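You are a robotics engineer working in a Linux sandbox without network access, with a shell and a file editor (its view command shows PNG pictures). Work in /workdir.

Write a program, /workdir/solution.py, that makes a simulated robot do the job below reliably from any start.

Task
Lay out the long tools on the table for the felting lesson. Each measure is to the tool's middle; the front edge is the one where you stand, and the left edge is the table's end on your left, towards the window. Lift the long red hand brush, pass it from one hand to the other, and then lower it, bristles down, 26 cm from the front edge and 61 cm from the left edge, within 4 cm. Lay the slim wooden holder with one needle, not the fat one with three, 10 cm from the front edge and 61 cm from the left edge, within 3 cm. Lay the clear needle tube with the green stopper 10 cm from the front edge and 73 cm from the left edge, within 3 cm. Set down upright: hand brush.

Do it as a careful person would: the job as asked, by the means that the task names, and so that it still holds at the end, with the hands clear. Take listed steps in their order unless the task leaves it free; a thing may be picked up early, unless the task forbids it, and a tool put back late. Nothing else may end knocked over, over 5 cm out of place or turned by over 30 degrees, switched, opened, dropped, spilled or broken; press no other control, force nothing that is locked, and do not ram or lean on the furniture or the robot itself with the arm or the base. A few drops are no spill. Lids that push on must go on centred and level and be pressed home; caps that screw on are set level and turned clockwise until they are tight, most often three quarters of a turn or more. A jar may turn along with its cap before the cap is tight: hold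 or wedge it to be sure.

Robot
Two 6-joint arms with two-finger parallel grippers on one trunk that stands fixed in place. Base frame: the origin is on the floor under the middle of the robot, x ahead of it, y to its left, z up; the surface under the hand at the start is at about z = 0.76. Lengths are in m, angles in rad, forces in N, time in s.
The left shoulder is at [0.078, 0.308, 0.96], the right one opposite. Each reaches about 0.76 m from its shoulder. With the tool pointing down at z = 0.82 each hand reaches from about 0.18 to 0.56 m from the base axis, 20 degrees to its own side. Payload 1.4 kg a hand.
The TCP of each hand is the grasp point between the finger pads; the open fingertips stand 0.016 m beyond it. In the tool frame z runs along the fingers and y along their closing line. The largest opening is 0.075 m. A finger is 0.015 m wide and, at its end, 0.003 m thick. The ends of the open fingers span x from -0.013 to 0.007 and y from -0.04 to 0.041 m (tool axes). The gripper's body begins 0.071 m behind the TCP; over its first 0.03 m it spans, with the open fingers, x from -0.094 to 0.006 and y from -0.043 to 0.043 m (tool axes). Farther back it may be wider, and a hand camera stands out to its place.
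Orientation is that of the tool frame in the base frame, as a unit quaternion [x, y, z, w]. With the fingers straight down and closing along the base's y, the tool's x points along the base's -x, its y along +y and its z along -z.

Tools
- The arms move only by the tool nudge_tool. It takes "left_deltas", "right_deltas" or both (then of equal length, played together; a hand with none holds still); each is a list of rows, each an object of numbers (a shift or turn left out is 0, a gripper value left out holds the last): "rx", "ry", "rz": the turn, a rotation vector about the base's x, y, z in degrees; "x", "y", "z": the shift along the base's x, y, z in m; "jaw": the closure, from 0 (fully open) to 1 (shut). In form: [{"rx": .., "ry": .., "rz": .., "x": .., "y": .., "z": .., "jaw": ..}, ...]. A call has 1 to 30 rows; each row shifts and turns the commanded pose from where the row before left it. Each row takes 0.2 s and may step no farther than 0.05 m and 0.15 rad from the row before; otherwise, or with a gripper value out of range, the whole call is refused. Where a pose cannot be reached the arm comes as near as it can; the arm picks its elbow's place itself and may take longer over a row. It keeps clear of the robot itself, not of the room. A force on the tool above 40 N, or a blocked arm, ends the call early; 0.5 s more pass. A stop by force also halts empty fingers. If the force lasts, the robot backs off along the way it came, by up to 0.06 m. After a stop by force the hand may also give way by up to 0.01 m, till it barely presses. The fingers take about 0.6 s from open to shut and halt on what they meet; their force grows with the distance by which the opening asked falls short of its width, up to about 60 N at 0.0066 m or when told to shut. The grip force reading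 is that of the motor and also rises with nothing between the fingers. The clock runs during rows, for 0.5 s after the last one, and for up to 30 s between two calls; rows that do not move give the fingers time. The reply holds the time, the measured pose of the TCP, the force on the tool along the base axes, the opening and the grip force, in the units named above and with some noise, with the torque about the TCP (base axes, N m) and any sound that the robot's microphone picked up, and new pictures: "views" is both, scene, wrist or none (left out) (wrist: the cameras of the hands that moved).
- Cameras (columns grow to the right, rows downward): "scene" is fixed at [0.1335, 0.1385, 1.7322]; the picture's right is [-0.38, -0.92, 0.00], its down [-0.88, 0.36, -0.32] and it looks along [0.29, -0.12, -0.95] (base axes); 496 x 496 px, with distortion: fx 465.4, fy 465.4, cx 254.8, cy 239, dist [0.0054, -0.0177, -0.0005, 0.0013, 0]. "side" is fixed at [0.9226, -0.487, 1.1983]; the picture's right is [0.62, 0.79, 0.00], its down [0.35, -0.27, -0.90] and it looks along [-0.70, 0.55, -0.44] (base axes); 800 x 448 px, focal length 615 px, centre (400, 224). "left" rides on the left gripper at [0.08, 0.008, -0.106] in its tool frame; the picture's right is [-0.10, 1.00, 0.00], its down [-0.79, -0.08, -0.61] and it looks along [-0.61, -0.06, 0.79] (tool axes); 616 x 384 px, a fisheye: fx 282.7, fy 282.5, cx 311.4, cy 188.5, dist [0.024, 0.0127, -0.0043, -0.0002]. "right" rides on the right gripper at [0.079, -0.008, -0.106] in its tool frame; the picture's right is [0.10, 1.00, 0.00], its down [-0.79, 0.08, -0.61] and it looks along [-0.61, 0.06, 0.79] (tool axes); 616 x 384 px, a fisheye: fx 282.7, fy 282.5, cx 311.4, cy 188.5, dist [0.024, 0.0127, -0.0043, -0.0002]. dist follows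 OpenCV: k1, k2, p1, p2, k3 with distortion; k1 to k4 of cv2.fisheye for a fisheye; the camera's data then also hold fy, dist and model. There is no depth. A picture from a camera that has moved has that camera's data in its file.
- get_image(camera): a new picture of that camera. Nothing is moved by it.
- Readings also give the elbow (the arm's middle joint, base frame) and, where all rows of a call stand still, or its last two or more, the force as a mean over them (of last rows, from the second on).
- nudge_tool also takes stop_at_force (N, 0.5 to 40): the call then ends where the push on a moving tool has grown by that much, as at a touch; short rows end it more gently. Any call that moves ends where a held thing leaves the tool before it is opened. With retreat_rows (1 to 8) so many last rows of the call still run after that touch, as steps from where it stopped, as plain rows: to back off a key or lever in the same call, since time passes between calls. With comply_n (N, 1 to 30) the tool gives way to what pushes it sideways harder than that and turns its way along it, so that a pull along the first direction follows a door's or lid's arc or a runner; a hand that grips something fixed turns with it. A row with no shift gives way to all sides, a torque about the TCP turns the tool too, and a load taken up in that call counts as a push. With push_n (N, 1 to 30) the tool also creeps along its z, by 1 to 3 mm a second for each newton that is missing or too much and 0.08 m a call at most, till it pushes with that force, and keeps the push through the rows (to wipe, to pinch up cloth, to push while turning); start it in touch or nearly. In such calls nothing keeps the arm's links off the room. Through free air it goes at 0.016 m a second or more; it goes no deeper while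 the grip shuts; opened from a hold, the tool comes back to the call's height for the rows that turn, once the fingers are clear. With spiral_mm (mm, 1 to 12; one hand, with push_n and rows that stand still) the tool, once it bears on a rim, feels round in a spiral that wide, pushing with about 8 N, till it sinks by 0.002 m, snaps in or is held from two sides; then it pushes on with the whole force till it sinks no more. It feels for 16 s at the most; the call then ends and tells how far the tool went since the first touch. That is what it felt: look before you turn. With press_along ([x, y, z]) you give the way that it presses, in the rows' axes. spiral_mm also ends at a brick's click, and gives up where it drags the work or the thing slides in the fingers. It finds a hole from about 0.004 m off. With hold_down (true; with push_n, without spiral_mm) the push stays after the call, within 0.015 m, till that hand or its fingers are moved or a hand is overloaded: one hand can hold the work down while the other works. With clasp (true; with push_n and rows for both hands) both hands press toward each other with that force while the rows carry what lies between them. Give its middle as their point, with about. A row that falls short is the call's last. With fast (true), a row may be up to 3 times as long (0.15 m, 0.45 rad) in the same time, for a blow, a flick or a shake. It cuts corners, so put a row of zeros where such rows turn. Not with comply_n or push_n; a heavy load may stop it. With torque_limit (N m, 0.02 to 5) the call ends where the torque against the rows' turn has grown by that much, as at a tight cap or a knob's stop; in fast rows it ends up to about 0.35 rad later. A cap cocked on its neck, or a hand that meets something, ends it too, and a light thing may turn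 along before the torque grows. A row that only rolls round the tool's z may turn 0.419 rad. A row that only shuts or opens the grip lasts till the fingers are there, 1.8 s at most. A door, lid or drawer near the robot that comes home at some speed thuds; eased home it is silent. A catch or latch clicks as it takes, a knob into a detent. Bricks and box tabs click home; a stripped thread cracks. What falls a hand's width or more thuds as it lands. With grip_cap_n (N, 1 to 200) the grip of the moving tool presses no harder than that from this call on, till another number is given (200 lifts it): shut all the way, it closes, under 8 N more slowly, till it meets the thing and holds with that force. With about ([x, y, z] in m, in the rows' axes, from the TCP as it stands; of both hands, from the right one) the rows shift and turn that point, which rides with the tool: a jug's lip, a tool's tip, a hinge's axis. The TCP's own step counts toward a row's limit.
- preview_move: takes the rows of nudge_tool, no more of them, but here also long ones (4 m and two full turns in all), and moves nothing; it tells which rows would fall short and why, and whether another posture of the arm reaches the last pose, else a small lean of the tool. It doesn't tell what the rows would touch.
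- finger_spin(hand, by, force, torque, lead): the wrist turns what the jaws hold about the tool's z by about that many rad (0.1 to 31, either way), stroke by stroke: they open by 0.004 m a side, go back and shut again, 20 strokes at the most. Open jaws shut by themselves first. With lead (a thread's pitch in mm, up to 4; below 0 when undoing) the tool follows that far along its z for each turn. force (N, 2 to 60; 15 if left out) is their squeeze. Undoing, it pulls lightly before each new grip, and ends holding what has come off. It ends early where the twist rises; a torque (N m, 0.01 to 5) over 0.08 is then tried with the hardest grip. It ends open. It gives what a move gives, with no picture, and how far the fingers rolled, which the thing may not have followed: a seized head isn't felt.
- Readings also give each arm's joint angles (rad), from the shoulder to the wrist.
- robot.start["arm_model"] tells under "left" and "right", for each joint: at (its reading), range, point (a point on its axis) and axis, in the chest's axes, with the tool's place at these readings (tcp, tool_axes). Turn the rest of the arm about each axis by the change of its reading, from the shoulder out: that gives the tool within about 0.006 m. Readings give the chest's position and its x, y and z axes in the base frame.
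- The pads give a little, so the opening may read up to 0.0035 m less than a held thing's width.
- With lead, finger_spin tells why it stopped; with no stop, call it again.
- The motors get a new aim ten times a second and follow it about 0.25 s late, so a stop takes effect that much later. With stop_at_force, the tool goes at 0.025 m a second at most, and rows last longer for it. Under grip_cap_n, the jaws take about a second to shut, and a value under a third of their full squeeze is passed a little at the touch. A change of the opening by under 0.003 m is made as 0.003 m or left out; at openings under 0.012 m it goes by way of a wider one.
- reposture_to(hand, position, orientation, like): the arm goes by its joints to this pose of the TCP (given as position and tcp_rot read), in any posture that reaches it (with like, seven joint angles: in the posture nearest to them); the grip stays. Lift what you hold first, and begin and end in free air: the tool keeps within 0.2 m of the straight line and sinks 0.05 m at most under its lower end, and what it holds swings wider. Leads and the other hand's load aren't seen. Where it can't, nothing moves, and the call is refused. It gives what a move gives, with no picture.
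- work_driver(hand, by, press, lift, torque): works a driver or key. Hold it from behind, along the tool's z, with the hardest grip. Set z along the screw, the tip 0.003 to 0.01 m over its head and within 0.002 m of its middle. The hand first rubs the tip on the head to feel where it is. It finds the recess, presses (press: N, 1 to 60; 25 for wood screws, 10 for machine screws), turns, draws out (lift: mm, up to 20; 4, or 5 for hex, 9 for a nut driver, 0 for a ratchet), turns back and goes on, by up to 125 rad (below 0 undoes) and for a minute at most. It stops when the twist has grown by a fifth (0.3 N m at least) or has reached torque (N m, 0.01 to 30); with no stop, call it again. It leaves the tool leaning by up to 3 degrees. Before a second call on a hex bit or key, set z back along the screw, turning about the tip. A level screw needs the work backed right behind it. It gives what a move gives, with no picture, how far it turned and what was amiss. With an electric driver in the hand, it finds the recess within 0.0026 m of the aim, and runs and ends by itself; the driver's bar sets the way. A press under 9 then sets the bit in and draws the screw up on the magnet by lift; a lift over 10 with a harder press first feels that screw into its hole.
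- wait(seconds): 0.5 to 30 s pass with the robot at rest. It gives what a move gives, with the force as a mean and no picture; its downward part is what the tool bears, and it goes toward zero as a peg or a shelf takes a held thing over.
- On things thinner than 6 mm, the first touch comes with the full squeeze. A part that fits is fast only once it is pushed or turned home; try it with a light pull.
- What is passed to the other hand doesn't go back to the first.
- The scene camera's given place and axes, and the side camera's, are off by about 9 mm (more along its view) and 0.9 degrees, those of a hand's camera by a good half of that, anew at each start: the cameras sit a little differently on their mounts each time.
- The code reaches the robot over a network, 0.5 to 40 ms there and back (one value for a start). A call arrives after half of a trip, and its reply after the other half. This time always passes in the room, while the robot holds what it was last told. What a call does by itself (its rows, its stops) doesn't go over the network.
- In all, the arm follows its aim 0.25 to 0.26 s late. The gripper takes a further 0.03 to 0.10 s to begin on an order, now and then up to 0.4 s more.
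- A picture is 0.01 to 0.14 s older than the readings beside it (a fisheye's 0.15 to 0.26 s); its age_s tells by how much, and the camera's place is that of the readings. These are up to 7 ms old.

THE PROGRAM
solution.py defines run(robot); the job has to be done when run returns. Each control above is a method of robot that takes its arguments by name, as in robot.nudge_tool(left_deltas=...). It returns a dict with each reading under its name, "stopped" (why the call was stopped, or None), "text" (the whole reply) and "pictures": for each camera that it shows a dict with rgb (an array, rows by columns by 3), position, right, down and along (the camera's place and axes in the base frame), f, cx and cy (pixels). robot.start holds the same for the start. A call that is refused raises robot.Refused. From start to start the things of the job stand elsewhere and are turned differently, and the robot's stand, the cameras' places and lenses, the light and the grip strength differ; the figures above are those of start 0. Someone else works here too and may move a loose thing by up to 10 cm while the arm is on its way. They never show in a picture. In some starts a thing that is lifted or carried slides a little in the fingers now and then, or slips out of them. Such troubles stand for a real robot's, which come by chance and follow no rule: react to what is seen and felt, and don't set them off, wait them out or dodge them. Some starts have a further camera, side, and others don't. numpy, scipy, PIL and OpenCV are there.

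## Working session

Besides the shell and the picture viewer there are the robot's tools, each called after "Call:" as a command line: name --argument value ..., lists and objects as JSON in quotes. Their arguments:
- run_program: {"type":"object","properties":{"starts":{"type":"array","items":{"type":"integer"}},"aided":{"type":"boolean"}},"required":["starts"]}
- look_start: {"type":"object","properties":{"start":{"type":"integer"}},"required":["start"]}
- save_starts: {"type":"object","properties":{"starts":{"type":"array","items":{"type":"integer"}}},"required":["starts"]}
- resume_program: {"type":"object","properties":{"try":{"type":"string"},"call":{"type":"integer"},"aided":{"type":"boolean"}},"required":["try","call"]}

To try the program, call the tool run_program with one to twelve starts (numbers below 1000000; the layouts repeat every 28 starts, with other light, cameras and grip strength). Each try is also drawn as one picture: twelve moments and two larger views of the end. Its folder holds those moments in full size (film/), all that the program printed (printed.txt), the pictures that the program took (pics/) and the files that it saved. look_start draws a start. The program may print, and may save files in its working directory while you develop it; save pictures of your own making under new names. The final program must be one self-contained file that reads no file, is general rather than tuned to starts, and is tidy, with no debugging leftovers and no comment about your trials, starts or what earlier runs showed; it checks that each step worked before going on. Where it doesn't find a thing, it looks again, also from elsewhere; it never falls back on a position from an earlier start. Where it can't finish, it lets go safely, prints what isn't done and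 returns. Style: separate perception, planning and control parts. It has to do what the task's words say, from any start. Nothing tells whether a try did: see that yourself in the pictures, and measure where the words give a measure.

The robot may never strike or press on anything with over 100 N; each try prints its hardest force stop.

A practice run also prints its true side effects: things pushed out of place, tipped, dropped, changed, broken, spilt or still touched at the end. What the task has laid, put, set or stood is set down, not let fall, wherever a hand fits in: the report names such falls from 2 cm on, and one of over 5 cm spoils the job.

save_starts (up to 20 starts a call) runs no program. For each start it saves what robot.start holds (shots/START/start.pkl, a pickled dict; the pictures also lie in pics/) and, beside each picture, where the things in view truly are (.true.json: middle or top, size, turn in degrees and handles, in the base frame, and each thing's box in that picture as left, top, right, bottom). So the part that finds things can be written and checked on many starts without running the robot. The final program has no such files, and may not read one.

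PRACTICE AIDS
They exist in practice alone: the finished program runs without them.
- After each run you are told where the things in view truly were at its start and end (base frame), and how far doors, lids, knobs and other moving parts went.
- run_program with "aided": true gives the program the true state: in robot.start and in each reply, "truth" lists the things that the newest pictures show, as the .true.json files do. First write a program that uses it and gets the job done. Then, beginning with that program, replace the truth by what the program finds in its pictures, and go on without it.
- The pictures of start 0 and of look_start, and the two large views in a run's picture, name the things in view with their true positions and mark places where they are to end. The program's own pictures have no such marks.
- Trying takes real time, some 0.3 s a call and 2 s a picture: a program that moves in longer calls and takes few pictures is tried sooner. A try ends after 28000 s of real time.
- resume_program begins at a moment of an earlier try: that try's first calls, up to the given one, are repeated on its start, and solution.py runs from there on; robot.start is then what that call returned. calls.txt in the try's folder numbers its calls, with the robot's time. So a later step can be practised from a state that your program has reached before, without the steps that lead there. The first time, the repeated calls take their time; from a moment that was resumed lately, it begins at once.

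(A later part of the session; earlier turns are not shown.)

```bash
cd /workdir; cat > solution.py <<'E'
def run(robot):
    print(robot.start['left_position'],robot.start['left_width'])
    for k in range(8):
        r=robot.nudge_tool(left_deltas=[{'z':0.0075}]*2,views='both')
        t=[t for t in r.get('truth',[]) if t['name']=='hand brush']
        print(r['left_position'],r['left_width'],r['left_finger_force'],r['left_wrist_force'],r['stopped'],[(x['centre'],x.get('tilt'),x.get('foot_top_z')) for x in t])
E
sed -n 49,53p runs/017_start0/calls.txt
```

```text
49 97.2 s nudge_tool
50 98.0 s nudge_tool
51 99.3 s nudge_tool
52 102.1 s nudge_tool
53 103.0 s nudge_tool
```

Call:
resume_program --try "017_start0" --call 51 --aided true

```text
start 0: the program ran to its end; ended at 106 s after 8 calls; force stops 0; side effects: brush tipped; hand brush was let fall 4 cm into its place; picture: runs/018_start0/film.png
truly, at the start (base frame, m): hand brush middle [0.472, 0.147, 0.799], turned -52.0 degrees; craft table top [0.78, -0.15, 0.76], turned -90.0 degrees; slim wooden needle holder middle [0.38, -0.26, 0.766], turned 0.0 degrees; spare needle tube middle [0.476, -0.25, 0.769], turned -90.0 degrees; needle peg middle [0.379, -0.304, 0.766], turned 0.0 degrees; short felting needle middle [0.38, -0.325, 0.766], turned 0.0 degrees; needle tube stopper middle [0.43, -0.251, 0.769], turned -90.0 degrees; spare felting needle middle [0.478, -0.251, 0.765], turned -89.0 degrees; spare felting needle middle [0.478, -0.249, 0.764], turned -90.0 degrees; kitchen scale tare button middle [0.614, 0.435, 0.779], slid to -0.0 (shut 0.0, open 0.002); lilac wool tuft middle [0.617, 0.35, 0.771]; tool drawer middle [0.499, 0.27, 0.664], slid to 0.0 (shut 0.0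, open 0.3); punch cap middle [0.639, -0.276, 0.775], turned -85.0 degrees; wooden holder handle middle [0.663, -0.249, 0.773], turned -90.0 degrees; clear needle guard middle [0.668, -0.095, 0.786], slid to -0.0 (shut 0.0, open 0.022); wooden three-needle holder middle [0.695, -0.249, 0.773], turned -90.0 degrees
truly, at the end (base frame, m): hand brush middle [0.454, 0.165, 0.778], turned -80.0 degrees; craft table top [0.78, -0.15, 0.76], turned -90.0 degrees; slim wooden needle holder middle [0.38, -0.26, 0.766], turned 0.0 degrees; spare needle tube middle [0.476, -0.25, 0.769], turned -90.0 degrees; tool drawer middle [0.499, 0.27, 0.664], slid to 0.0 (shut 0.0, open 0.3); lilac wool tuft middle [0.617, 0.35, 0.771]; yellow wool tuft middle [0.671, 0.28, 0.769]; short felting needle middle [0.38, -0.325, 0.766], turned 0.0 degrees; needle peg middle [0.379, -0.304, 0.766], turned 0.0 degrees; kitchen scale tare button middle [0.614, 0.435, 0.779], slid to -0.0 (shut 0.0, open 0.002); needle tube stopper middle [0.43, -0.251, 0.769], turned -90.0 degrees; brown wool tuft middle [0.741, 0.317, 0.771]; spare felting needle middle [0.478, -0.251, 0.765], turned -89.0 degrees; spare felting needle middle [0.478, -0.249, 0.764], turned -90.0 degrees; clear needle guard middle [0.668, -0.095, 0.786], slid to -0.0 (shut 0.0, open 0.022); kitchen scale middle [0.7, 0.49, 0.769], turned -90.0 degrees
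truly, parts that move: kitchen scale tare button slides from 0 (shut) to 2 (open) mm: -0 at the start, -0 to -0 on the way, -0 at the end; tool drawer slides from 0 (shut) to 300 (open) mm: 0 at the start, 0 to 0 on the way, 0 at the end; clear needle guard slides from 0 (shut) to 22 (open) mm: -0 at the start, -0 to -0 on the way, -0 at the end; guard lock collar turns from 0 (shut) to 60 (open) degrees: -0 at the start, -0 to -0 on the way, -0 at the end
[0.4732, 0.2033, 0.7785] 0.0216
[0.4709, 0.2037, 0.7798] 0.0216 60.2 [3.0, -0.7, -3.2] None [([0.459, 0.156, 0.779], 90, [0.76, 0.797])]
[0.4611, 0.2071, 0.7882] 0.0216 60.6 [-0.7, 0.1, -5.0] None [([0.449, 0.16, 0.786], 92, [0.762, 0.81])]
[0.4615, 0.2066, 0.8041] 0.0216 60.2 [-3.2, 1.1, -3.6] None [([0.45, 0.16, 0.802], 92, [0.778, 0.826])]
[0.4616, 0.2074, 0.8194] 0.0231 0.1 [0.2, 0.6, -3.6] None [([0.448, 0.163, 0.778], 86, [0.757, 0.8])]
[0.4682, 0.2061, 0.8298] 0.0 45.5 [0.8, -0.2, -2.8] stopped in row 1 (left hand): the held thing left the tool; the commanded pose is now the measured one [([0.454, 0.165, 0.778], 90, [0.76, 0.796])]
[0.4631, 0.2077, 0.8371] 0.0 46.0 [0.2, -0.3, -1.4] None [([0.454, 0.165, 0.778], 90, [0.76, 0.796])]
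[0.4642, 0.2069, 0.852] 0.0 46.3 [-1.3, 0.2, -1.6] None [([0.454, 0.165, 0.778], 90, [0.76, 0.796])]
[0.465, 0.2064, 0.8666] 0.0 46.3 [-1.6, 0.3, -2.4] None [([0.454, 0.165, 0.778], 90, [0.76, 0.796])]
```

```bash
cd /workdir/dev; ls; wc -l src/*; cat build.py
```

```text
__pycache__
brief.py
build.py
built.py
carve.npy
common.py
ed.py
err11.pkl
err15.pkl
err22.pkl
err24.pkl
err3.pkl
err6.pkl
faults.py
lib.py
m1.png
m2.png
m3.png
mont.py
reg.pkl
reg2.pkl
showlog.py
src
src_bak1
src_bak2
story.py
summ.py
t1.py
t10.py
t11.py
t12.py
t13.py
t14.py
t15.py
t16.py
t17.py
t18.py
t19.py
t2.py
t20.py
t21.py
t22.py
t23.py
t3.py
t4.py
t5.py
t6.py
t7.py
t8.py
t9.py
wrap.py
  114 src/a_head.py
  219 src/b_view.py
  156 src/c_map.py
   42 src/d_tips.py
  231 src/e_tools.py
   73 src/f_eyes.py
  244 src/k_plan.py
   10 src/m_ctrl.py
   68 src/p_kin.py
  168 src/q_rig.py
  223 src/s_job.py
 1548 total
import glob, sys
text=''.join(open(f).read() for f in sorted(glob.glob('/workdir/dev/src/*.py')))
open('/workdir/dev/built.py','w').write(text)
if sys.argv[1]=='final': open('/workdir/solution.py','w').write(text)
else:
    opts=dict(a.split('=') for a in sys.argv[2:])
    open('/workdir/solution.py','w').write(text+f'\nOPTS={opts!r}\n'+open('/workdir/dev/wrap.py').read().replace('#FAULTS',open('/workdir/dev/faults.py').read()))
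```

```bash
cd /workdir/dev; cat src/a_head.py src/b_view.py src/c_map.py
```

```text
"""Lays out a hand brush, a slim needle holder and a needle tube on the craft table.

The joint readings and the cameras' given places are a few degrees off, so every picture is
first registered against a map of the table's wood grain. That gives the true pose of the
camera, and of the hand that carries it, in one frame in which the table's edges and the
tools are measured too. Poses are 4 x 4 matrices in that frame; lengths are in m.
"""
import itertools
from dataclasses import dataclass

import cv2
import numpy as np
from scipy import ndimage
from scipy.optimize import least_squares
from scipy.spatial.transform import Rotation

HANDS = ("left", "right")
TABLE_Z = 0.76
FARTHEST_REACH = 0.66
UP = np.array([0.0, 0.0, 1.0])


class Failure(Exception):
    """A step that cannot be finished."""


class Setback(Failure):
    """A step that went wrong, and can be begun again."""


@dataclass(frozen=True)
class Tool:
    """A thing of the job. The long axis of its frame is x, and its middle is at x = y = 0."""

    name: str
    spot: tuple  # where it belongs: from the front edge, and from the left edge
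    tolerance: float
    box: tuple  # two opposite corners of its bulk
    radius: float  # of the part that is gripped
    widths: tuple  # what the fingers may read when they hold it
    squeeze: float

    def distance(self, place, points):
        """How far points are from the tool's bulk when it is at a place."""
        local = apply(inverse(place), points)
        return np.linalg.norm(local - np.clip(local, *self.box), axis=-1)


BRUSH = Tool("hand brush", (0.26, 0.61), 0.04, ((-0.14, -0.019, 0.0), (0.143, 0.019, 0.075)),
             0.0175, (0.013, 0.066), 200.0)
HOLDER = Tool("slim needle holder", (0.10, 0.61), 0.03, ((-0.05, -0.006, -0.006), (0.095, 0.006, 0.006)),
              0.006, (0.005, 0.015), 20.0)
TUBE = Tool("needle tube", (0.10, 0.73), 0.03, ((-0.052, -0.009, -0.009), (0.052, 0.009, 0.009)),
            0.009, (0.011, 0.024), 20.0)
TOOLS = (BRUSH, HOLDER, TUBE)


# ======================================================================================
# Geometry
# ======================================================================================

def pose(position=(0.0, 0.0, 0.0), yaw=0.0, pitch=0.0, roll=0.0):
    """A pose from a position and turns, in degrees, about z, then y, then x."""
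    result = np.eye(4)
    result[:3, :3] = Rotation.from_euler("ZYX", [yaw, pitch, roll], degrees=True).as_matrix()
    result[:3, 3] = position
    return result


def tool_pose(position, heading, lean=0.0, bank=0.0):
    """A hand that points down, faces along heading, and leans its fingers that way."""
    return pose(position, heading, 0.0, bank) @ pose(pitch=180.0 - lean)


def apply(frame, points):
    return np.asarray(points) @ frame[:3, :3].T + frame[:3, 3]


def inverse(frame):
    return np.linalg.inv(frame)


def shifted(frame, shift):
    return pose(shift) @ frame


def disturbed(frame, change, pivot=None):
    """The frame shifted by change[:3] and turned about pivot by the rotation vector change[3:]."""
    pivot = frame[:3, 3] if pivot is None else pivot
    motion = np.eye(4)
    motion[:3, :3] = Rotation.from_rotvec(change[3:]).as_matrix()
    motion[:3, 3] = pivot + change[:3] - motion[:3, :3] @ pivot
    return motion @ frame


def difference(start, end):
    """The shift and rotation vector that take start to end."""
    turn = Rotation.from_matrix(end[:3, :3] @ start[:3, :3].T).as_rotvec()
    return np.concatenate([end[:3, 3] - start[:3, 3], turn])


def gap(start, end):
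    """The distance and the angle, in degrees, between two poses."""
    change = difference(start, end)
    return np.linalg.norm(change[:3]), np.degrees(np.linalg.norm(change[3:]))


def heading_of(direction):
    return float(np.degrees(np.arctan2(direction[1], direction[0])))


def wrapped(degrees):
    return (degrees + 180.0) % 360.0 - 180.0

# ======================================================================================
# Perception: pictures and the map of the table
# ======================================================================================

CELL = 0.0015
FIXED_CAMERA_DOUBT = np.array([0.008] * 3 + [np.radians(0.9)] * 3)
HAND_DOUBT = np.array([0.005] * 3 + [np.radians(3.0)] * 3)


def blur(image, sigma):
    return cv2.GaussianBlur(np.asarray(image, np.float32), (0, 0), sigma)


def masked_blur(image, mask, sigma):
    """The local mean of an image over the pixels of a mask."""
    mask = mask.astype(np.float32)
    mask = mask[..., None] * np.ones(image.shape[2], np.float32) if image.ndim == 3 else mask
    return blur(image * mask, sigma) / (blur(mask, sigma) + 1e-4)


def grown(mask, cells):
    disc = cv2.getStructuringElement(cv2.MORPH_ELLIPSE, (2 * cells + 1,) * 2)
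    return cv2.dilate(mask.astype(np.uint8), disc) > 0


def shrunk(mask, cells):
    return ~grown(~mask, cells)


def sample(image, pixels):
    """The image's values at a 2-D array of pixels; 0 outside of it."""
    return cv2.remap(np.asarray(image, np.float32), pixels.astype(np.float32), None,
                     cv2.INTER_LINEAR)


class View:
    """A picture, with its lens and with the error of the pose that was read for it."""

    def __init__(self, picture, read_tool=None, mount_shift=np.zeros(3)):
        self.rgb = np.asarray(picture["rgb"], np.float32)
        self.focal = np.array([picture["f"], picture.get("fy", picture["f"])], float)
        self.middle = np.array([picture["cx"], picture["cy"]], float)
        self.dist = np.array(picture.get("dist", np.zeros(5)), float)
        self.fisheye = picture.get("model") == "fisheye"
        self.read_camera = pose(picture["position"])
        axes = np.array([picture["right"], picture["down"], picture["along"]]).T
        self.read_camera[:3, :3] = Rotation.from_matrix(axes).as_matrix()
        self.read_tool = read_tool
        self.on_hand = read_tool is not None
        if self.on_hand:
            self.read_camera[:3, 3] += read_tool[:3, :3] @ mount_shift
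        self.pivot = (read_tool if self.on_hand else self.read_camera)[:3, 3]
        self.doubt = HAND_DOUBT if self.on_hand else FIXED_CAMERA_DOUBT
        self.error = np.zeros(6)
        self.registered = False
        self.colours = Colours(self)

    def camera(self, error=None):
        return disturbed(self.read_camera, self.error if error is None else error, self.pivot)

    def tool(self):
        return disturbed(self.read_tool, self.error)

    def project(self, points):
        x, y, z = np.moveaxis(apply(inverse(self.camera()), points), -1, 0)
        return self.pixels_of(x, y, z)

    def pixels_of(self, x, y, z):
        """The pixels of points given in the camera's axes."""
        if self.fisheye:
            radius = np.hypot(x, y) + 1e-12
            angle = np.minimum(np.arctan2(radius, z), 1.5)
            scale = angle * np.polyval([*self.dist[::-1], 1.0], angle * angle) / radius
            u, v = x * scale, y * scale
        else:
            k1, k2, p1, p2, k3 = self.dist
            a, b = (np.clip(c / np.maximum(z, 1e-6), -1.2, 1.2) for c in (x, y))
            square = a * a + b * b
            scale = np.polyval([k3, k2, k1, 1.0], square)
            u = a * scale + 2 * p1 * a * b + p2 * (square + 2 * a * a)
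            v = b * scale + 2 * p2 * a * b + p1 * (square + 2 * b * b)
        return np.stack([u, v], -1) * self.focal + self.middle

    def rays(self, pixels):
        """The unit rays of pixels, in the camera's axes."""
        flat = ((np.reshape(pixels, (-1, 1, 2)) - self.middle) / self.focal).astype(np.float64)
        undistort = cv2.fisheye.undistortPoints if self.fisheye else cv2.undistortPoints
        rays = np.column_stack([undistort(flat, np.eye(3), self.dist)[:, 0], np.ones(len(flat))])
        return rays / np.linalg.norm(rays, axis=1, keepdims=True)

    def rays_to(self, points):
        rays = apply(inverse(self.camera()), points)
        return rays / np.linalg.norm(rays, axis=-1, keepdims=True)

    def on_plane(self, rays, height=TABLE_Z, error=None):
        """Where rays meet a level plane."""
        camera = self.camera(error)
        rays = rays @ camera[:3, :3].T
        reach = (height - camera[2, 3]) / np.minimum(rays[:, 2], -1e-3)
        return camera[:3, 3] + rays * reach[:, None]


class Colours:
    """A picture's pixels sorted by colour, reckoned from the colour of the table's wood."""

    def __init__(self, view):
        logs = np.log(blur(view.rgb, 0.6) + 6.0)
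        self.light = np.log(view.rgb.mean(2) + 6.0)
        redness, yellowness = logs[..., 0] - logs[..., 1], logs[..., 1] - logs[..., 2]
        rows, columns = np.mgrid[0:view.rgb.shape[0], 0:view.rgb.shape[1]]
        off_axis = np.hypot(columns - view.middle[0], rows - view.middle[1]) / view.focal[0]
        self.inside = off_axis < 1.08
        warm = (self.inside & (redness > 0.05) & (redness < 0.5) & (redness + yellowness > 0.17)
                & (self.light > np.log(60.0)))
        warm = warm if warm.sum() > 500 else self.inside
        bright = warm & (self.light >= np.median(self.light[warm]))
        self.redness = redness - np.median(redness[bright])
        self.yellowness = yellowness - np.median(yellowness[bright])
        self.brightness = logs.mean(2) - np.median(logs.mean(2)[bright])
        self.red = self.inside & (self.redness > 0.38) & (self.yellowness < 0.5 * self.redness - 0.15)
        self.green = self.inside & (self.redness < -0.4) & (self.yellowness > -0.05) & (self.brightness > -1.6)
        self.dark = (self.brightness < -0.75) & (self.redness < 0.2) & (self.yellowness < 0.08)
        wood = ((np.abs(self.redness) < 0.14) & (np.abs(self.yellowness) < 0.15)
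                & (self.redness + self.yellowness > -0.2) & (self.brightness > -0.95) & self.inside)
        self.wood = shrunk(blur(wood, 1.5) > 0.6, 2) & ~grown(self.red | self.dark, 3)


class Grid:
    """Square cells on a level plane: rows run along x, columns along y."""

    def __init__(self, low, high, cell=CELL):
        self.low, self.cell = np.array(low, float), cell
        self.shape = tuple(np.round((np.array(high) - low) / cell).astype(int))

    def points(self, height=TABLE_Z):
        cells = np.moveaxis(np.indices(self.shape), 0, -1)
        return self.place(cells, height)

    def place(self, cells, height=TABLE_Z):
        flat = self.low + np.asarray(cells) * self.cell
        return np.concatenate([flat, np.full(flat.shape[:-1] + (1,), height)], -1)


class Plan:
    """A picture redrawn as seen from straight above, on a grid at some height."""

    def __init__(self, view, grid, height=TABLE_Z):
        self.pixels = view.project(grid.points(height)).astype(np.float32)
        along_x, along_y = np.gradient(self.pixels, axis=(0, 1))
        area = np.abs(along_x[..., 0] * along_y[..., 1] - along_x[..., 1] * along_y[..., 0])
        self.finest = np.sqrt(np.maximum((along_x ** 2).sum(-1), (along_y ** 2).sum(-1))) + 1e-6
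        self.sharpness = area / self.finest / grid.cell / 1000.0  # pixels per mm, at the worst
        self.seen = sample(view.colours.inside, self.pixels) > 0.99

    def draw(self, image):
        """The image on the grid, smoothed where a cell covers several pixels."""
        share = np.clip((self.finest - 1.2) / 2.0, 0.0, 1.0)
        share = share[..., None] if image.ndim == 3 else share
        return (1 - share) * sample(image, self.pixels) + share * sample(blur(image, 1.4), self.pixels)


class Grain:
    """The wood grain of the table with even contrast, and how well each cell of it is known."""

    def __init__(self, pattern, weight):
        self.pattern, self.weight = pattern.astype(np.float32), weight.astype(np.float32)

    @classmethod
    def of(cls, view, grid, on_table):
        plan = Plan(view, grid)
        known = (sample(view.colours.wood, plan.pixels) > 0.99) & (plan.sharpness > 0.22) & on_table
        light = plan.draw(view.colours.light)
        band = masked_blur(light, known, 0.9) - masked_blur(light, known, 5.0)
        band = np.clip(band / (np.sqrt(masked_blur(band * band, known, 10.0)) + 0.004), -2.5, 2.5)
        return cls(band * known, known * np.minimum(plan.sharpness, 0.9) ** 2)

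    def match(self, other, reach, half=20, limit=140):
        """Patches of this grain found in another: their cells, shifts and weighting matrices."""
        mine, theirs = (self.weight > 0).astype(np.float32), (other.weight > 0).astype(np.float32)
        share = cv2.blur(mine * theirs, (2 * half + 1,) * 2)
        share[:half], share[-half:], share[:, :half], share[:, -half:] = 0, 0, 0, 0
        stride = max(12, int(np.sqrt((share > 0.6).sum() / limit)))
        pattern, known = np.pad(other.pattern, reach), np.pad(theirs, reach)
        cells, shifts, weights = [], [], []
        for row, column in np.argwhere(share[::stride, ::stride] > 0.6) * stride:
            patch = np.s_[row - half:row + half + 1, column - half:column + half + 1]
            window = np.s_[row - half:row + half + 2 * reach + 1,
                           column - half:column + half + 2 * reach + 1]
            peak = correlation_peak(self.pattern[patch], mine[patch], pattern[window], known[window])
            if peak is not None:
                cells.append((row, column))
                shifts.append(peak[0] - reach)
                weights.append(peak[1])
        return np.reshape(cells, (-1, 2)), np.reshape(shifts, (-1, 2)), np.reshape(weights, (-1, 2, 2))


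def correlation_peak(patch, patch_known, window, window_known):
    """Where a patch fits best in a window, and a matrix that weighs misses of that place."""
    def slide(big, small):
        return cv2.matchTemplate(big, small, cv2.TM_CCORR)

    energy = slide(window * window, patch_known) * slide(window_known, patch * patch)
    score = slide(window, patch) / np.sqrt(np.maximum(energy, (0.35 * patch.size) ** 2))
    row, column = np.unravel_index(np.argmax(score), score.shape)
    top = score[row, column]
    if top < 0.4 or not (0 < row < score.shape[0] - 1 and 0 < column < score.shape[1] - 1):
        return None
    near = score[row - 1:row + 2, column - 1:column + 2].astype(float)
    slope = np.array([near[2, 1] - near[0, 1], near[1, 2] - near[1, 0]]) / 2
    twist = (near[0, 2] + near[2, 0] - near[0, 0] - near[2, 2]) / 4
    bend = np.array([[2 * top - near[0, 1] - near[2, 1], twist],
                     [twist, 2 * top - near[1, 0] - near[1, 2]]])
    sizes, ways = np.linalg.eigh(bend)
    if sizes[0] <= 1e-4:
        return None
    spread = np.hypot(0.25, 0.15 * np.sqrt(max(1.0 - top, 0.05) / sizes)) * CELL
    offset = np.clip(np.linalg.solve(bend, slope), -1.0, 1.0)
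    return np.array([row, column]) + offset, ways.T / spread[:, None]

EDGE_EVIDENCE = 1.0


class TableMap:
    """The table's grain and edges, pieced together from pictures; it registers further ones."""

    def __init__(self):
        self.grid = Grid((0.12, -0.70), (0.90, 0.90))
        self.on_table = np.ones(self.grid.shape, bool)
        self.total = np.zeros(self.grid.shape, np.float32)
        self.weight = np.zeros(self.grid.shape, np.float32)
        self.random = np.random.default_rng(0)

    def grain_of(self, view):
        return Grain.of(view, self.grid, self.on_table)

    def add(self, view, share=1.0):
        grain = self.grain_of(view)
        self.total += share * grain.pattern * grain.weight
        self.weight += share * grain.weight

    def build(self, views):
        """Registers the views with the first and with each other; returns those that fit."""
        placed, waiting = views[:1], list(views[1:])
        self.redraw(placed)
        for view in waiting * 2:
            if not view.registered and self.register(view, looseness=(5.0, 1.3)):
                self.add(view)
                placed.append(view)
        for _ in range(2 if len(placed) > 1 else 0):
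            self.adjust(placed)
        self.redraw(placed)
        return placed

    def redraw(self, views):
        self.total[:], self.weight[:] = 0.0, 0.0
        for view in views:
            view.registered = True
            self.add(view)

    def register(self, view, looseness=(1.5, 1.0)):
        """Finds the error of a view's pose; tells whether enough of the grain agrees with it."""
        doubt = view.doubt * np.repeat(looseness, 3)
        known = Grain(self.total / np.maximum(self.weight, 1e-6), self.weight)
        guess = view.error
        for reach, tolerance in ((50, 0.005), (8, 0.003), (4, 0.002)):
            cells, shifts, weights = self.grain_of(view).match(known, reach)
            if len(cells) < 8:
                break
            rays = view.rays_to(self.grid.place(cells))
            targets = self.grid.place(cells + shifts)

            def misses(error):
                return (view.on_plane(rays, error=error) - targets)[:, :2]

            start, agree = self.consensus(misses, view.error, doubt, tolerance)
            if agree.sum() < 8:
                break
            view.error = least_squares(
                lambda error: np.concatenate([weighted(weights, misses(error))[agree].ravel(),
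                                              error / doubt]),
                start, loss="soft_l1", x_scale=doubt).x
            view.support = (agree.sum(), len(agree))
        else:
            view.registered = agree.mean() > 0.45 and np.abs(view.error / doubt).max() < 4.0
        if not view.registered:
            view.error = guess
        return view.registered

    def consensus(self, misses, error, doubt, tolerance):
        """The pose error on which most matches agree, and which matches these are."""
        now = misses(error)
        rates = np.stack([(misses(error + step) - now) / 0.01 for step in 0.01 * np.diag(doubt)], -1)
        picks = self.random.integers(len(now), size=(1500, 3))
        picked = rates[picks].reshape(-1, 6, 6) / 0.002
        wanted = -now[picks].reshape(-1, 6, 1) / 0.002
        across = picked.transpose(0, 2, 1)
        steps = np.linalg.solve(across @ picked + np.eye(6), across @ wanted)[..., 0]
        left = np.linalg.norm(now + np.einsum("nij,kj->kni", rates, steps), axis=2)
        best = np.argmax(np.maximum(1.0 - (left / (1.5 * tolerance)) ** 2, 0.0).sum(1))
        return error + steps[best] * doubt, left[best] < 1.5 * tolerance

    def adjust(self, views):
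        """Spreads the errors over all views, so that their readings together fix the frame."""
        grains = [self.grain_of(view) for view in views]
        ties = []
        for i, j in itertools.combinations(range(len(views)), 2):
            cells, shifts, weights = grains[i].match(grains[j], 4, limit=70)
            if len(cells) >= 6:
                ties.append((i, views[i].rays_to(self.grid.place(cells)),
                             j, views[j].rays_to(self.grid.place(cells + shifts)), weights))
        doubts = np.array([view.doubt for view in views])

        def residuals(scaled):
            errors = scaled.reshape(-1, 6) * doubts
            parts = [scaled]
            for i, rays_i, j, rays_j, weights in ties:
                miss = weighted(weights, views[i].on_plane(rays_i, error=errors[i])[:, :2]
                                - views[j].on_plane(rays_j, error=errors[j])[:, :2])
                parts.append((0.5 * miss / (1.0 + (miss ** 2).sum(1, keepdims=True) / 4) ** 0.35).ravel())
            return np.concatenate(parts)

        start = np.array([view.error for view in views]) / doubts
        best = least_squares(residuals, start.ravel(), max_nfev=25).x.reshape(-1, 6)
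        for view, error in zip(views, best * doubts):
            view.error = error

    def find_corner(self, views):
        """The pose of the table's front left corner (x into the table, y off its end), or None."""
        points = self.grid.points()
        slopes = np.zeros((2,) + self.grid.shape, np.float32)
        for view in views:
            plan = Plan(view, self.grid)
            usable = shrunk(plan.seen & (plan.sharpness > 0.2), 4)
            light = blur(plan.draw(view.colours.light), 1.2)
            slopes += np.clip(np.gradient(light), -0.05, 0.05) * usable
        agreement = self.agreement(views)
        for axis, inward in ((0, 14), (1, -14)):
            inner, outer = np.roll(agreement, -inward, axis), np.roll(agreement, inward, axis)
            slopes[axis] *= np.clip(inner - outer, 0.0, 0.5)
        front_evidence, front, skew = self.strongest_line(
            slopes[0], points[..., 0], points[..., 1], np.arange(-0.1, 0.1, 0.002))
        depth = points[..., 0] - front - skew * points[..., 1]
        strip = (depth > 0.01) & (depth < 0.28) & (points[..., 1] > 0.3)
        left_evidence, left, _ = self.strongest_line(
            -slopes[1] * strip, points[..., 1], depth - 0.14, -skew + np.arange(-0.02, 0.021, 0.005))
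        if min(front_evidence, left_evidence) < EDGE_EVIDENCE:
            return None
        left += 0.14 * skew
        corner = pose((front + skew * left, left, TABLE_Z), -np.degrees(np.arctan(skew)))
        inside = apply(inverse(corner), points)
        self.on_table = (inside[..., 0] > 0.002) & (inside[..., 1] < -0.002)
        return corner

    def agreement(self, views):
        """How alike the views' grain is, cell by cell: high on the table, nil off it."""
        patterns = np.array([self.grain_of(view).pattern for view in views])
        count = (patterns != 0).sum(0)
        products = patterns.sum(0) ** 2 - (patterns ** 2).sum(0)
        return blur(products, 7.0) / (blur(count * (count - 1), 7.0) + 0.5)

    @staticmethod
    def strongest_line(slope, across, along, skews):
        """The line across = offset + skew * along with the most slope: (that sum, offset, skew)."""
        cells = np.nonzero(slope)
        best = (0.0, 0.0, 0.0)
        for skew in skews:
            bins = np.maximum((across[cells] - skew * along[cells]) / CELL + 0.5, 0.0).astype(int)
            sums = ndimage.gaussian_filter1d(np.bincount(bins, slope[cells], minlength=1), 0.8)
            best = max(best, (sums.max(), sums.argmax() * CELL, skew))
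        return best


def weighted(weights, misses):
    return np.einsum("nij,nj->ni", weights, misses)
```

```bash
cd /workdir/dev; cat src/d_tips.py src/e_tools.py src/f_eyes.py
```

```text
# ======================================================================================
# Perception: fingertips and tools
# ======================================================================================

OPEN_FINGERTIPS = np.array([[0.0068, -0.039, 0.015], [0.0068, 0.039, 0.015]])


def find_fingertips(views):
    """The pixels of the open fingertips: the top ends of what stays dark in all pictures."""
    brightness = np.percentile([view.colours.brightness for view in views], 70, axis=0)
    tips = []
    for column, row in views[0].pixels_of(*apply(tool_to_camera(views[0]), OPEN_FINGERTIPS).T):
        top, left = int(row) - 45, int(column) - 45
        window = brightness[top:top + 100, left:left + 90]
        finger, table = np.percentile(window[70:], 15), np.median(window[:20])
        level = np.log((np.exp(finger) + np.exp(table)) / 2)
        fine = cv2.resize(window, None, fx=4, fy=4, interpolation=cv2.INTER_LINEAR)
        labels, _ = ndimage.label(grown(shrunk(fine < level, 6), 6))
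        counts = np.bincount(labels[-1], minlength=2)[1:]
        cells = np.argwhere(labels == 1 + np.argmax(counts))
        if table - finger < 0.4 or counts.max() == 0 or cells[:, 0].min() == 0:
            return None
        end = cells[cells[:, 0] <= cells[:, 0].min() + 6]
        tips.append([left + (end[:, 1].mean() - 1.5) / 4, top + (end[:, 0].min() - 2.0) / 4])
    return np.array(tips)


def tool_to_camera(view):
    return inverse(view.read_camera) @ view.read_tool


def measure_mount(views):
    """How far a hand's camera sits from its given place (tool axes); nil if unclear."""
    tips = find_fingertips(views)
    if tips is None:
        return np.zeros(3)
    frame = tool_to_camera(views[0])
    fit = least_squares(
        lambda shift: (views[0].pixels_of(*apply(frame, OPEN_FINGERTIPS - shift).T) - tips).ravel(),
        np.zeros(3))
    return fit.x if np.abs(fit.fun).max() < 4.0 and np.abs(fit.x).max() < 0.022 else np.zeros(3)

# The brush's frame: x towards the head, z up from the bristles' tips, the origin at its middle.
BRUSH_SPINE = np.column_stack([np.linspace(-0.13, 0.135, 19), np.zeros(19),
                               np.interp(np.linspace(-0.13, 0.135, 19), [-0.14, 0.02], [0.067, 0.053])])
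BRUSH_PIVOT = np.array([0.0, 0.0, 0.052])
BRUSH_HEAD_CORNERS = list(itertools.product((-0.018, 0.142), (-0.018, 0.018), (0.0, 0.0585)))
STANDING_DOUBT = np.array([0.05, 0.05, 0.002, *np.radians([1.0, 1.0, 20.0])])
FALLEN_DOUBT = np.array([0.05, 0.05, 0.002, *np.radians([2.0, 1.5, 20.0])])
HELD_DOUBT = np.array([0.015, 0.004, 0.008, *np.radians([4.0, 8.0, 3.0])])
BRUSH_RESTS = tuple(  # on its bristles, on either side, on either edge of its back, and on its back
    pose((0.0, 0.0, height), pitch=pitch, roll=roll) @ pose(-BRUSH_PIVOT) for height, pitch, roll in (
        (0.052, 0.0, 0.0), (0.018, 0.0, 90.0), (0.018, 0.0, -90.0),
        (0.017, 2.3, 150.0), (0.017, 2.3, -150.0), (0.015, 3.4, 180.0)))


def rounded_box(offsets, half_sizes, radius):
    excess = np.stack([np.abs(o) - h + radius for o, h in zip(offsets, half_sizes)], -1)
    return np.linalg.norm(np.maximum(excess, 0.0), axis=-1) + np.minimum(excess.max(-1), 0.0) - radius


def brush_distance(points):
    """The signed distance of points, in the brush's frame, from its red head and handle."""
    x, y, z = np.moveaxis(points, -1, 0)
    head = rounded_box((x - 0.062, y, z - 0.052),
                       (0.080, np.interp(x, [0.095, 0.142], [0.0175, 0.0132]), 0.0065), 0.003)
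    share = np.clip(-x / 0.139, 0.0, 1.0)
    handle = rounded_box((x + 0.069, y, z - 0.058 - 0.0095 * share),
                         (0.070, 0.0117 - 0.0018 * share, 0.0102 - 0.0022 * share), 0.008)
    return np.minimum(head, handle)


def is_upright(brush):
    return brush[2, 2] > np.cos(np.radians(15.0))


def at_rest(brush):
    """The nearest pose in which the brush can stand or lie on the table."""
    rest = max(BRUSH_RESTS, key=lambda rest: rest[2, :3] @ brush[2, :3])
    return pose((*apply(brush, BRUSH_PIVOT)[:2], TABLE_Z), heading_of(brush[:, 0])) @ rest


class BrushFinder:
    """Fits the brush's shape to the red outlines in views of one moment."""

    def __init__(self, views):
        self.views = views
        origins, rays, free = [np.zeros((0, 3))], [np.zeros((0, 3))], [np.zeros(0, bool)]
        for view in views:
            pixels, against_wood = self.outline(view.colours)
            if len(pixels):
                every = max(1, len(pixels) // 160)
                camera = view.camera()
                rays.append(view.rays(pixels[::every]) @ camera[:3, :3].T)
                origins.append(np.tile(camera[:3, 3], (len(rays[-1]), 1)))
                free.append(against_wood[::every])
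        self.origins, self.rays, self.free = map(np.concatenate, (origins, rays, free))

    @staticmethod
    def outline(colours):
        """The red areas' border pixels, and which of them are not the border of something in front."""
        red = ndimage.binary_fill_holes(grown(shrunk(colours.red, 1), 1))
        beyond = ((colours.brightness > -0.7) & (colours.redness + colours.yellowness > -0.25)
                  & colours.inside & ~red)
        beyond[:4], beyond[-4:], beyond[:, :4], beyond[:, -4:] = False, False, False, False
        pixels, free = [], []
        for axis, way in itertools.product((0, 1), (1, -1)):
            border = red & ~np.roll(red, way, axis)
            pixels.append((np.argwhere(border) - 0.5 * way * np.eye(2)[axis])[:, ::-1])
            free.append(np.roll(beyond, 3 * way, axis)[border])
        return np.concatenate(pixels), np.concatenate(free)

    def grazing_points(self, brush):
        """The point of each outline ray that lies deepest in the brush, or nearest to it."""
        to_brush = inverse(brush)
        origins, rays = apply(to_brush, self.origins), self.rays @ to_brush[:3, :3].T
        offsets = BRUSH_SPINE - origins[:, None]
        reaches = np.einsum("nki,ni->nk", offsets, rays)
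        nearest = np.argmin((offsets ** 2).sum(-1) - reaches ** 2, axis=1)
        span = 0.03 / np.maximum(np.hypot(rays[:, 1], rays[:, 2]), 0.25)
        index = np.arange(len(rays))
        reaches = reaches[index, nearest][:, None] + span[:, None] * np.linspace(-1.0, 1.0, 21)
        points = origins[:, None] + reaches[..., None] * rays[:, None]
        return apply(brush, points[index, np.argmin(brush_distance(points), axis=1)])

    def misses(self, brush, points):
        distances = brush_distance(apply(inverse(brush), points))
        return np.where(self.free, distances, np.maximum(distances, 0.0))

    def fit(self, guess, doubt, axes, pivot):
        """The pose near the guess that fits best; doubt holds along the given axes, about pivot."""
        def moved(scaled):
            return disturbed(guess, ((scaled * doubt).reshape(2, 3) @ axes.T).ravel(), pivot)

        scaled = np.zeros(6)
        for scale in (0.02, 0.012, 0.008, 0.005, 0.004, 0.003, 0.002, 0.002, 0.0015, 0.0015):
            points = self.grazing_points(moved(scaled))
            now = self.misses(moved(scaled), points)
            rates = np.stack([self.misses(moved(scaled + 0.01 * unit), points) - now
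                              for unit in np.eye(6)], 1) / 0.01
            weights = 0.15 / scale ** 2 / (1.0 + (now / scale) ** 2) ** 2
            normal = rates.T @ (weights[:, None] * rates) + np.eye(6)
            scaled -= np.linalg.solve(normal, rates.T @ (weights * now) + scaled)
        return moved(scaled)

    def score(self, brush):
        """How many outline points the pose explains; 0 if the pictures contradict it."""
        misses = self.misses(brush, self.grazing_points(brush))
        fits = np.exp(-(misses / 0.003) ** 2)
        spine = apply(brush, BRUSH_SPINE)[None]
        on_wood = np.mean([sample(view.colours.wood, view.project(spine)) for view in self.views])
        sound = (fits.sum() > 0.6 * (np.abs(misses) < 0.025).sum() and on_wood < 0.12
                 and fits[self.free].sum() > 25)
        return fits.sum() if sound else 0.0

    def guesses(self):
        """Level poses along the longest red patch of each view."""
        grid = Grid((0.12, -0.7), (0.85, 0.9), 0.004)
        for view, height in itertools.product(self.views, (0.055, 0.018)):
            points = grid.points(TABLE_Z + height)
            red = sample(view.colours.red, view.project(points)) > 0.5
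            labels, count = ndimage.label(grown(red, 4))
            patches = [principal_axis(points[red & (labels == label)][:, :2])
                       for label in range(1, count + 1) if (red & (labels == label)).sum() > 40]
            if patches:
                middle, way, length = max(patches, key=lambda patch: patch[2])
                slack = max(0.28 - length, 0.0) / 2
                for slide, turn, rest in itertools.product(
                        (-slack, 0.0, slack) if slack > 0.02 else (0.0,), (0.0, 180.0),
                        BRUSH_RESTS[:1] if height > 0.05 else BRUSH_RESTS[1:]):
                    yield pose((*(middle + slide * way), TABLE_Z), heading_of(way) + turn) @ rest

    def on_table(self, last=None):
        """The pose of the brush at rest on the table, or None."""
        if self.free.sum() < 25:
            return None
        best, best_score = None, 0.0
        for guess in itertools.chain([] if last is None else [at_rest(last)], self.guesses()):
            standing = is_upright(guess)
            brush = self.fit(guess, STANDING_DOUBT if standing else FALLEN_DOUBT,
                             pose(yaw=heading_of(guess[:, 0]))[:3, :3], apply(guess, BRUSH_PIVOT))
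            score = self.score(brush) * (1.0 if standing else 0.93)
            if score > best_score * 1.02:
                best, best_score = brush, score
        return best

    def in_hand(self, expected, grip_point):
        """The pose of the brush that is held at a point, or None."""
        if self.free.sum() < 25:
            return None
        fits = [self.fit(expected @ pose((slide, 0.0, 0.0)), HELD_DOUBT, expected[:3, :3], grip_point)
                for slide in (0.0, -0.025, 0.025)]
        scores = np.array([self.score(brush) for brush in fits]) * (1.03, 1.0, 1.0)
        return fits[np.argmax(scores)] if scores.max() > 0.0 else None


def principal_axis(points):
    """The middle, direction and length of a long patch of points."""
    way = np.linalg.svd(points - points.mean(0), full_matrices=False)[2][0]
    along = (points - points.mean(0)) @ way
    return points.mean(0) + way * (along.max() + along.min()) / 2, way, np.ptp(along)


class RodFinder:
    """Finds the thin tools that lie on the table by how their colour differs from the wood's."""

    def __init__(self, view, table, height):
        self.view, self.grid, self.height = view, table.grid, TABLE_Z + height
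        self.plan = Plan(view, self.grid, self.height)
        self.usable = self.plan.seen & table.on_table & (self.plan.sharpness > 0.25)
        self.wood = self.usable & (sample(view.colours.wood, self.plan.pixels) > 0.5)
        self.usable &= sample(view.colours.dark | view.colours.red, self.plan.pixels) < 0.2
        yellowness = self.plan.draw(view.colours.yellowness)
        plain = np.abs(yellowness - masked_blur(yellowness, self.wood, 16.0)) < 0.05
        self.yellow = (yellowness - masked_blur(yellowness, self.wood & plain, 16.0)) * self.usable

    def patches(self, mask, areas):
        """The cells of each patch whose area is in a range."""
        labels, _ = ndimage.label(mask)
        for label, box in enumerate(ndimage.find_objects(labels), 1):
            cells = np.argwhere(labels[box] == label) + [box[0].start, box[1].start]
            if areas[0] < len(cells) * CELL ** 2 < areas[1]:
                yield cells

    def strip(self, image, frame, alongs, acrosses):
        """An image's values on a lattice in a tool's frame."""
        along, across = np.meshgrid(alongs, acrosses, indexing="ij")
        points = apply(frame, np.stack([along, across, 0.0 * along], -1))
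        return sample(image, ((points[..., :2] - self.grid.low) / CELL)[..., ::-1])

    def sighting(self, frame):
        row, column = np.round((frame[:2, 3] - self.grid.low) / CELL).astype(int)
        return frame, ndimage.map_coordinates(self.plan.sharpness, [[row], [column]], order=0)[0]

    def holders(self):
        """Sightings (pose, sharpness) of a slim wooden handle, with x towards its needle."""
        peaks = ndimage.maximum_filter(blur(self.yellow, 1.5), 21)
        for cells in self.patches(self.yellow > np.clip(0.5 * peaks, 0.075, 0.13), (0.0004, 0.003)):
            points = self.grid.place(cells)[:, :2]
            middle, way, length = principal_axis(points)
            along = (points - middle) @ way
            if (along < -0.3 * length).sum() < (along > 0.3 * length).sum():
                way, along = -way, -along
            frame = pose((*(middle + way * (0.049 - length / 2)), self.height), heading_of(way))
            eye = apply(inverse(frame), self.view.camera()[:3, 3])
            slant = eye[2] / np.hypot(eye[1], eye[2])
            width = slant * len(cells) * CELL ** 2 / length
            flanks = self.strip(self.wood | ~self.usable, frame, np.linspace(-0.04, 0.03, 15),
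                                np.array([-1.0, 1.0]) * (0.010 / slant + 0.008))
            whole = self.strip(self.usable, frame, [-0.055, 0.05], [0.0]).min() > 0.5
            if 0.072 < length < 0.118 and 0.006 < width < 0.016 and flanks.mean() > 0.6 and whole:
                yield self.sighting(frame)

    def tubes(self):
        """Sightings (pose, sharpness) of a grey tube, with x away from its green stopper."""
        green = (sample(self.view.colours.green, self.plan.pixels) > 0.5) & self.plan.seen
        alongs, acrosses = np.linspace(0.018, 0.082, 17), np.linspace(-0.02, 0.02, 21)
        core = np.where(np.abs(acrosses) < 0.007, 1 / 7, np.where(np.abs(acrosses) > 0.015, -1 / 6, 0.0))
        for cells in self.patches(grown(green, 1), (0.00008, 0.0012)):
            stopper = self.grid.place(cells, self.height).mean(0)
            frames = [pose(stopper, yaw) for yaw in range(0, 360, 4)]
            contrasts = [np.clip(-self.strip(self.yellow, frame, alongs, acrosses), -0.05, 0.15) @ core
                         for frame in frames]
            best = int(np.argmax(np.mean(contrasts, 1)))
            frame, clear = frames[best], contrasts[best] > 0.04
            on_wood = self.strip(self.wood, frame, alongs[clear], [-0.02, 0.02]) if clear.sum() > 8 else 0
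            if np.mean(on_wood) > 0.5:
                grey = np.maximum(-self.strip(self.yellow, frame, alongs[clear], acrosses) - 0.04, 1e-6)
                centres = grey @ acrosses / grey.sum(1)
                slope, offset = np.polyfit([0.0, 0.0, *alongs[clear]], [0.0, 0.0, *centres], 1)
                yield self.sighting(frame @ pose((0.0, offset, 0.0), np.degrees(np.arctan(slope)))
                                    @ pose((0.042, 0.0, 0.0)))


class Eyes:
    """Takes and registers pictures, and keeps where the tools were last seen."""

    def __init__(self, rig):
        self.rig = rig
        self.table = TableMap()
        self.corner = None
        self.places = {}
        self.mounts = {arm: np.zeros(3) for arm in rig.arms}
        self.scene = None
        self.shots = {arm: [] for arm in rig.arms}

    def collect(self):
        """Keeps a picture from each open hand for the map, and a first one of the scene."""
        pictures = self.rig.pictures_from(self.rig.arms)
        for arm in self.rig.arms:
            self.shots[arm].insert(0, (pictures[arm.hand], arm.read))
        self.scene = self.scene or View(self.rig.scene_picture())

    def make_map(self):
        """Maps the table from the collected pictures; tells whether its corner was found."""
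        views = {}
        for arm, shots in self.shots.items():
            self.mounts[arm] = measure_mount([View(*shot) for shot in shots])
            views[arm] = [View(*shot, self.mounts[arm]) for shot in shots]
        self.table = TableMap()
        placed = self.table.build([self.scene, *itertools.chain(*zip(*views.values()))])
        for arm in self.rig.arms:
            for view in reversed(views[arm]):
                arm.calibrate(view)
        self.corner = self.table.find_corner(placed) if len(placed) > 3 else None
        return self.corner is not None

    def look(self, arms, scene=False):
        """New views from hands, whose true poses are measured anew by them, and of the scene."""
        pictures = self.rig.pictures_from(arms)
        views = [View(pictures[arm.hand], arm.read, self.mounts[arm]) for arm in arms]
        for arm, view in zip(arms, views):
            view.error = arm.error()
            self.table.register(view)
            arm.calibrate(view)
        if scene:
            views.append(View(self.rig.scene_picture()))
            views[-1].error = self.scene.error
        return views

    def find(self, tool, views):
        """Tells whether the views show a tool on the table, and notes its place if so."""
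        if tool is BRUSH:
            place = BrushFinder(views).on_table(self.places.get(BRUSH))
        else:
            sightings = [sighting for view in views for sighting in self.rods(tool, view)]
            place = max(sightings, key=lambda sighting: sighting[1])[0] if sightings else None
        if place is not None:
            self.places[tool] = place
        return place is not None

    def rods(self, tool, view):
        """A view's sightings (pose, worth) of a thin tool; one near the last is worth more."""
        finder = RodFinder(view, self.table, tool.radius)
        for place, sharpness in finder.holders() if tool is HOLDER else finder.tubes():
            ray = np.linspace(place[:3, 3], view.camera()[:3, 3], 100)
            bristles = BRUSH in self.places and BRUSH.distance(self.places[BRUSH], ray).min() < 0.005
            if place[0, 3] < FARTHEST_REACH and not bristles:
                moved = gap(self.places.get(tool, place), place)[0]
                yield place, sharpness / (1.0 + (moved / 0.15) ** 2)

    def grip_on_brush(self, arm, views):
        """The pose of a hand in the frame of the brush that it holds, or None if unclear."""
        hand = arm.pose()
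        brush = BrushFinder(views).in_hand(arm.load_pose(), hand[:3, 3])
        return None if brush is None else inverse(brush) @ hand
```

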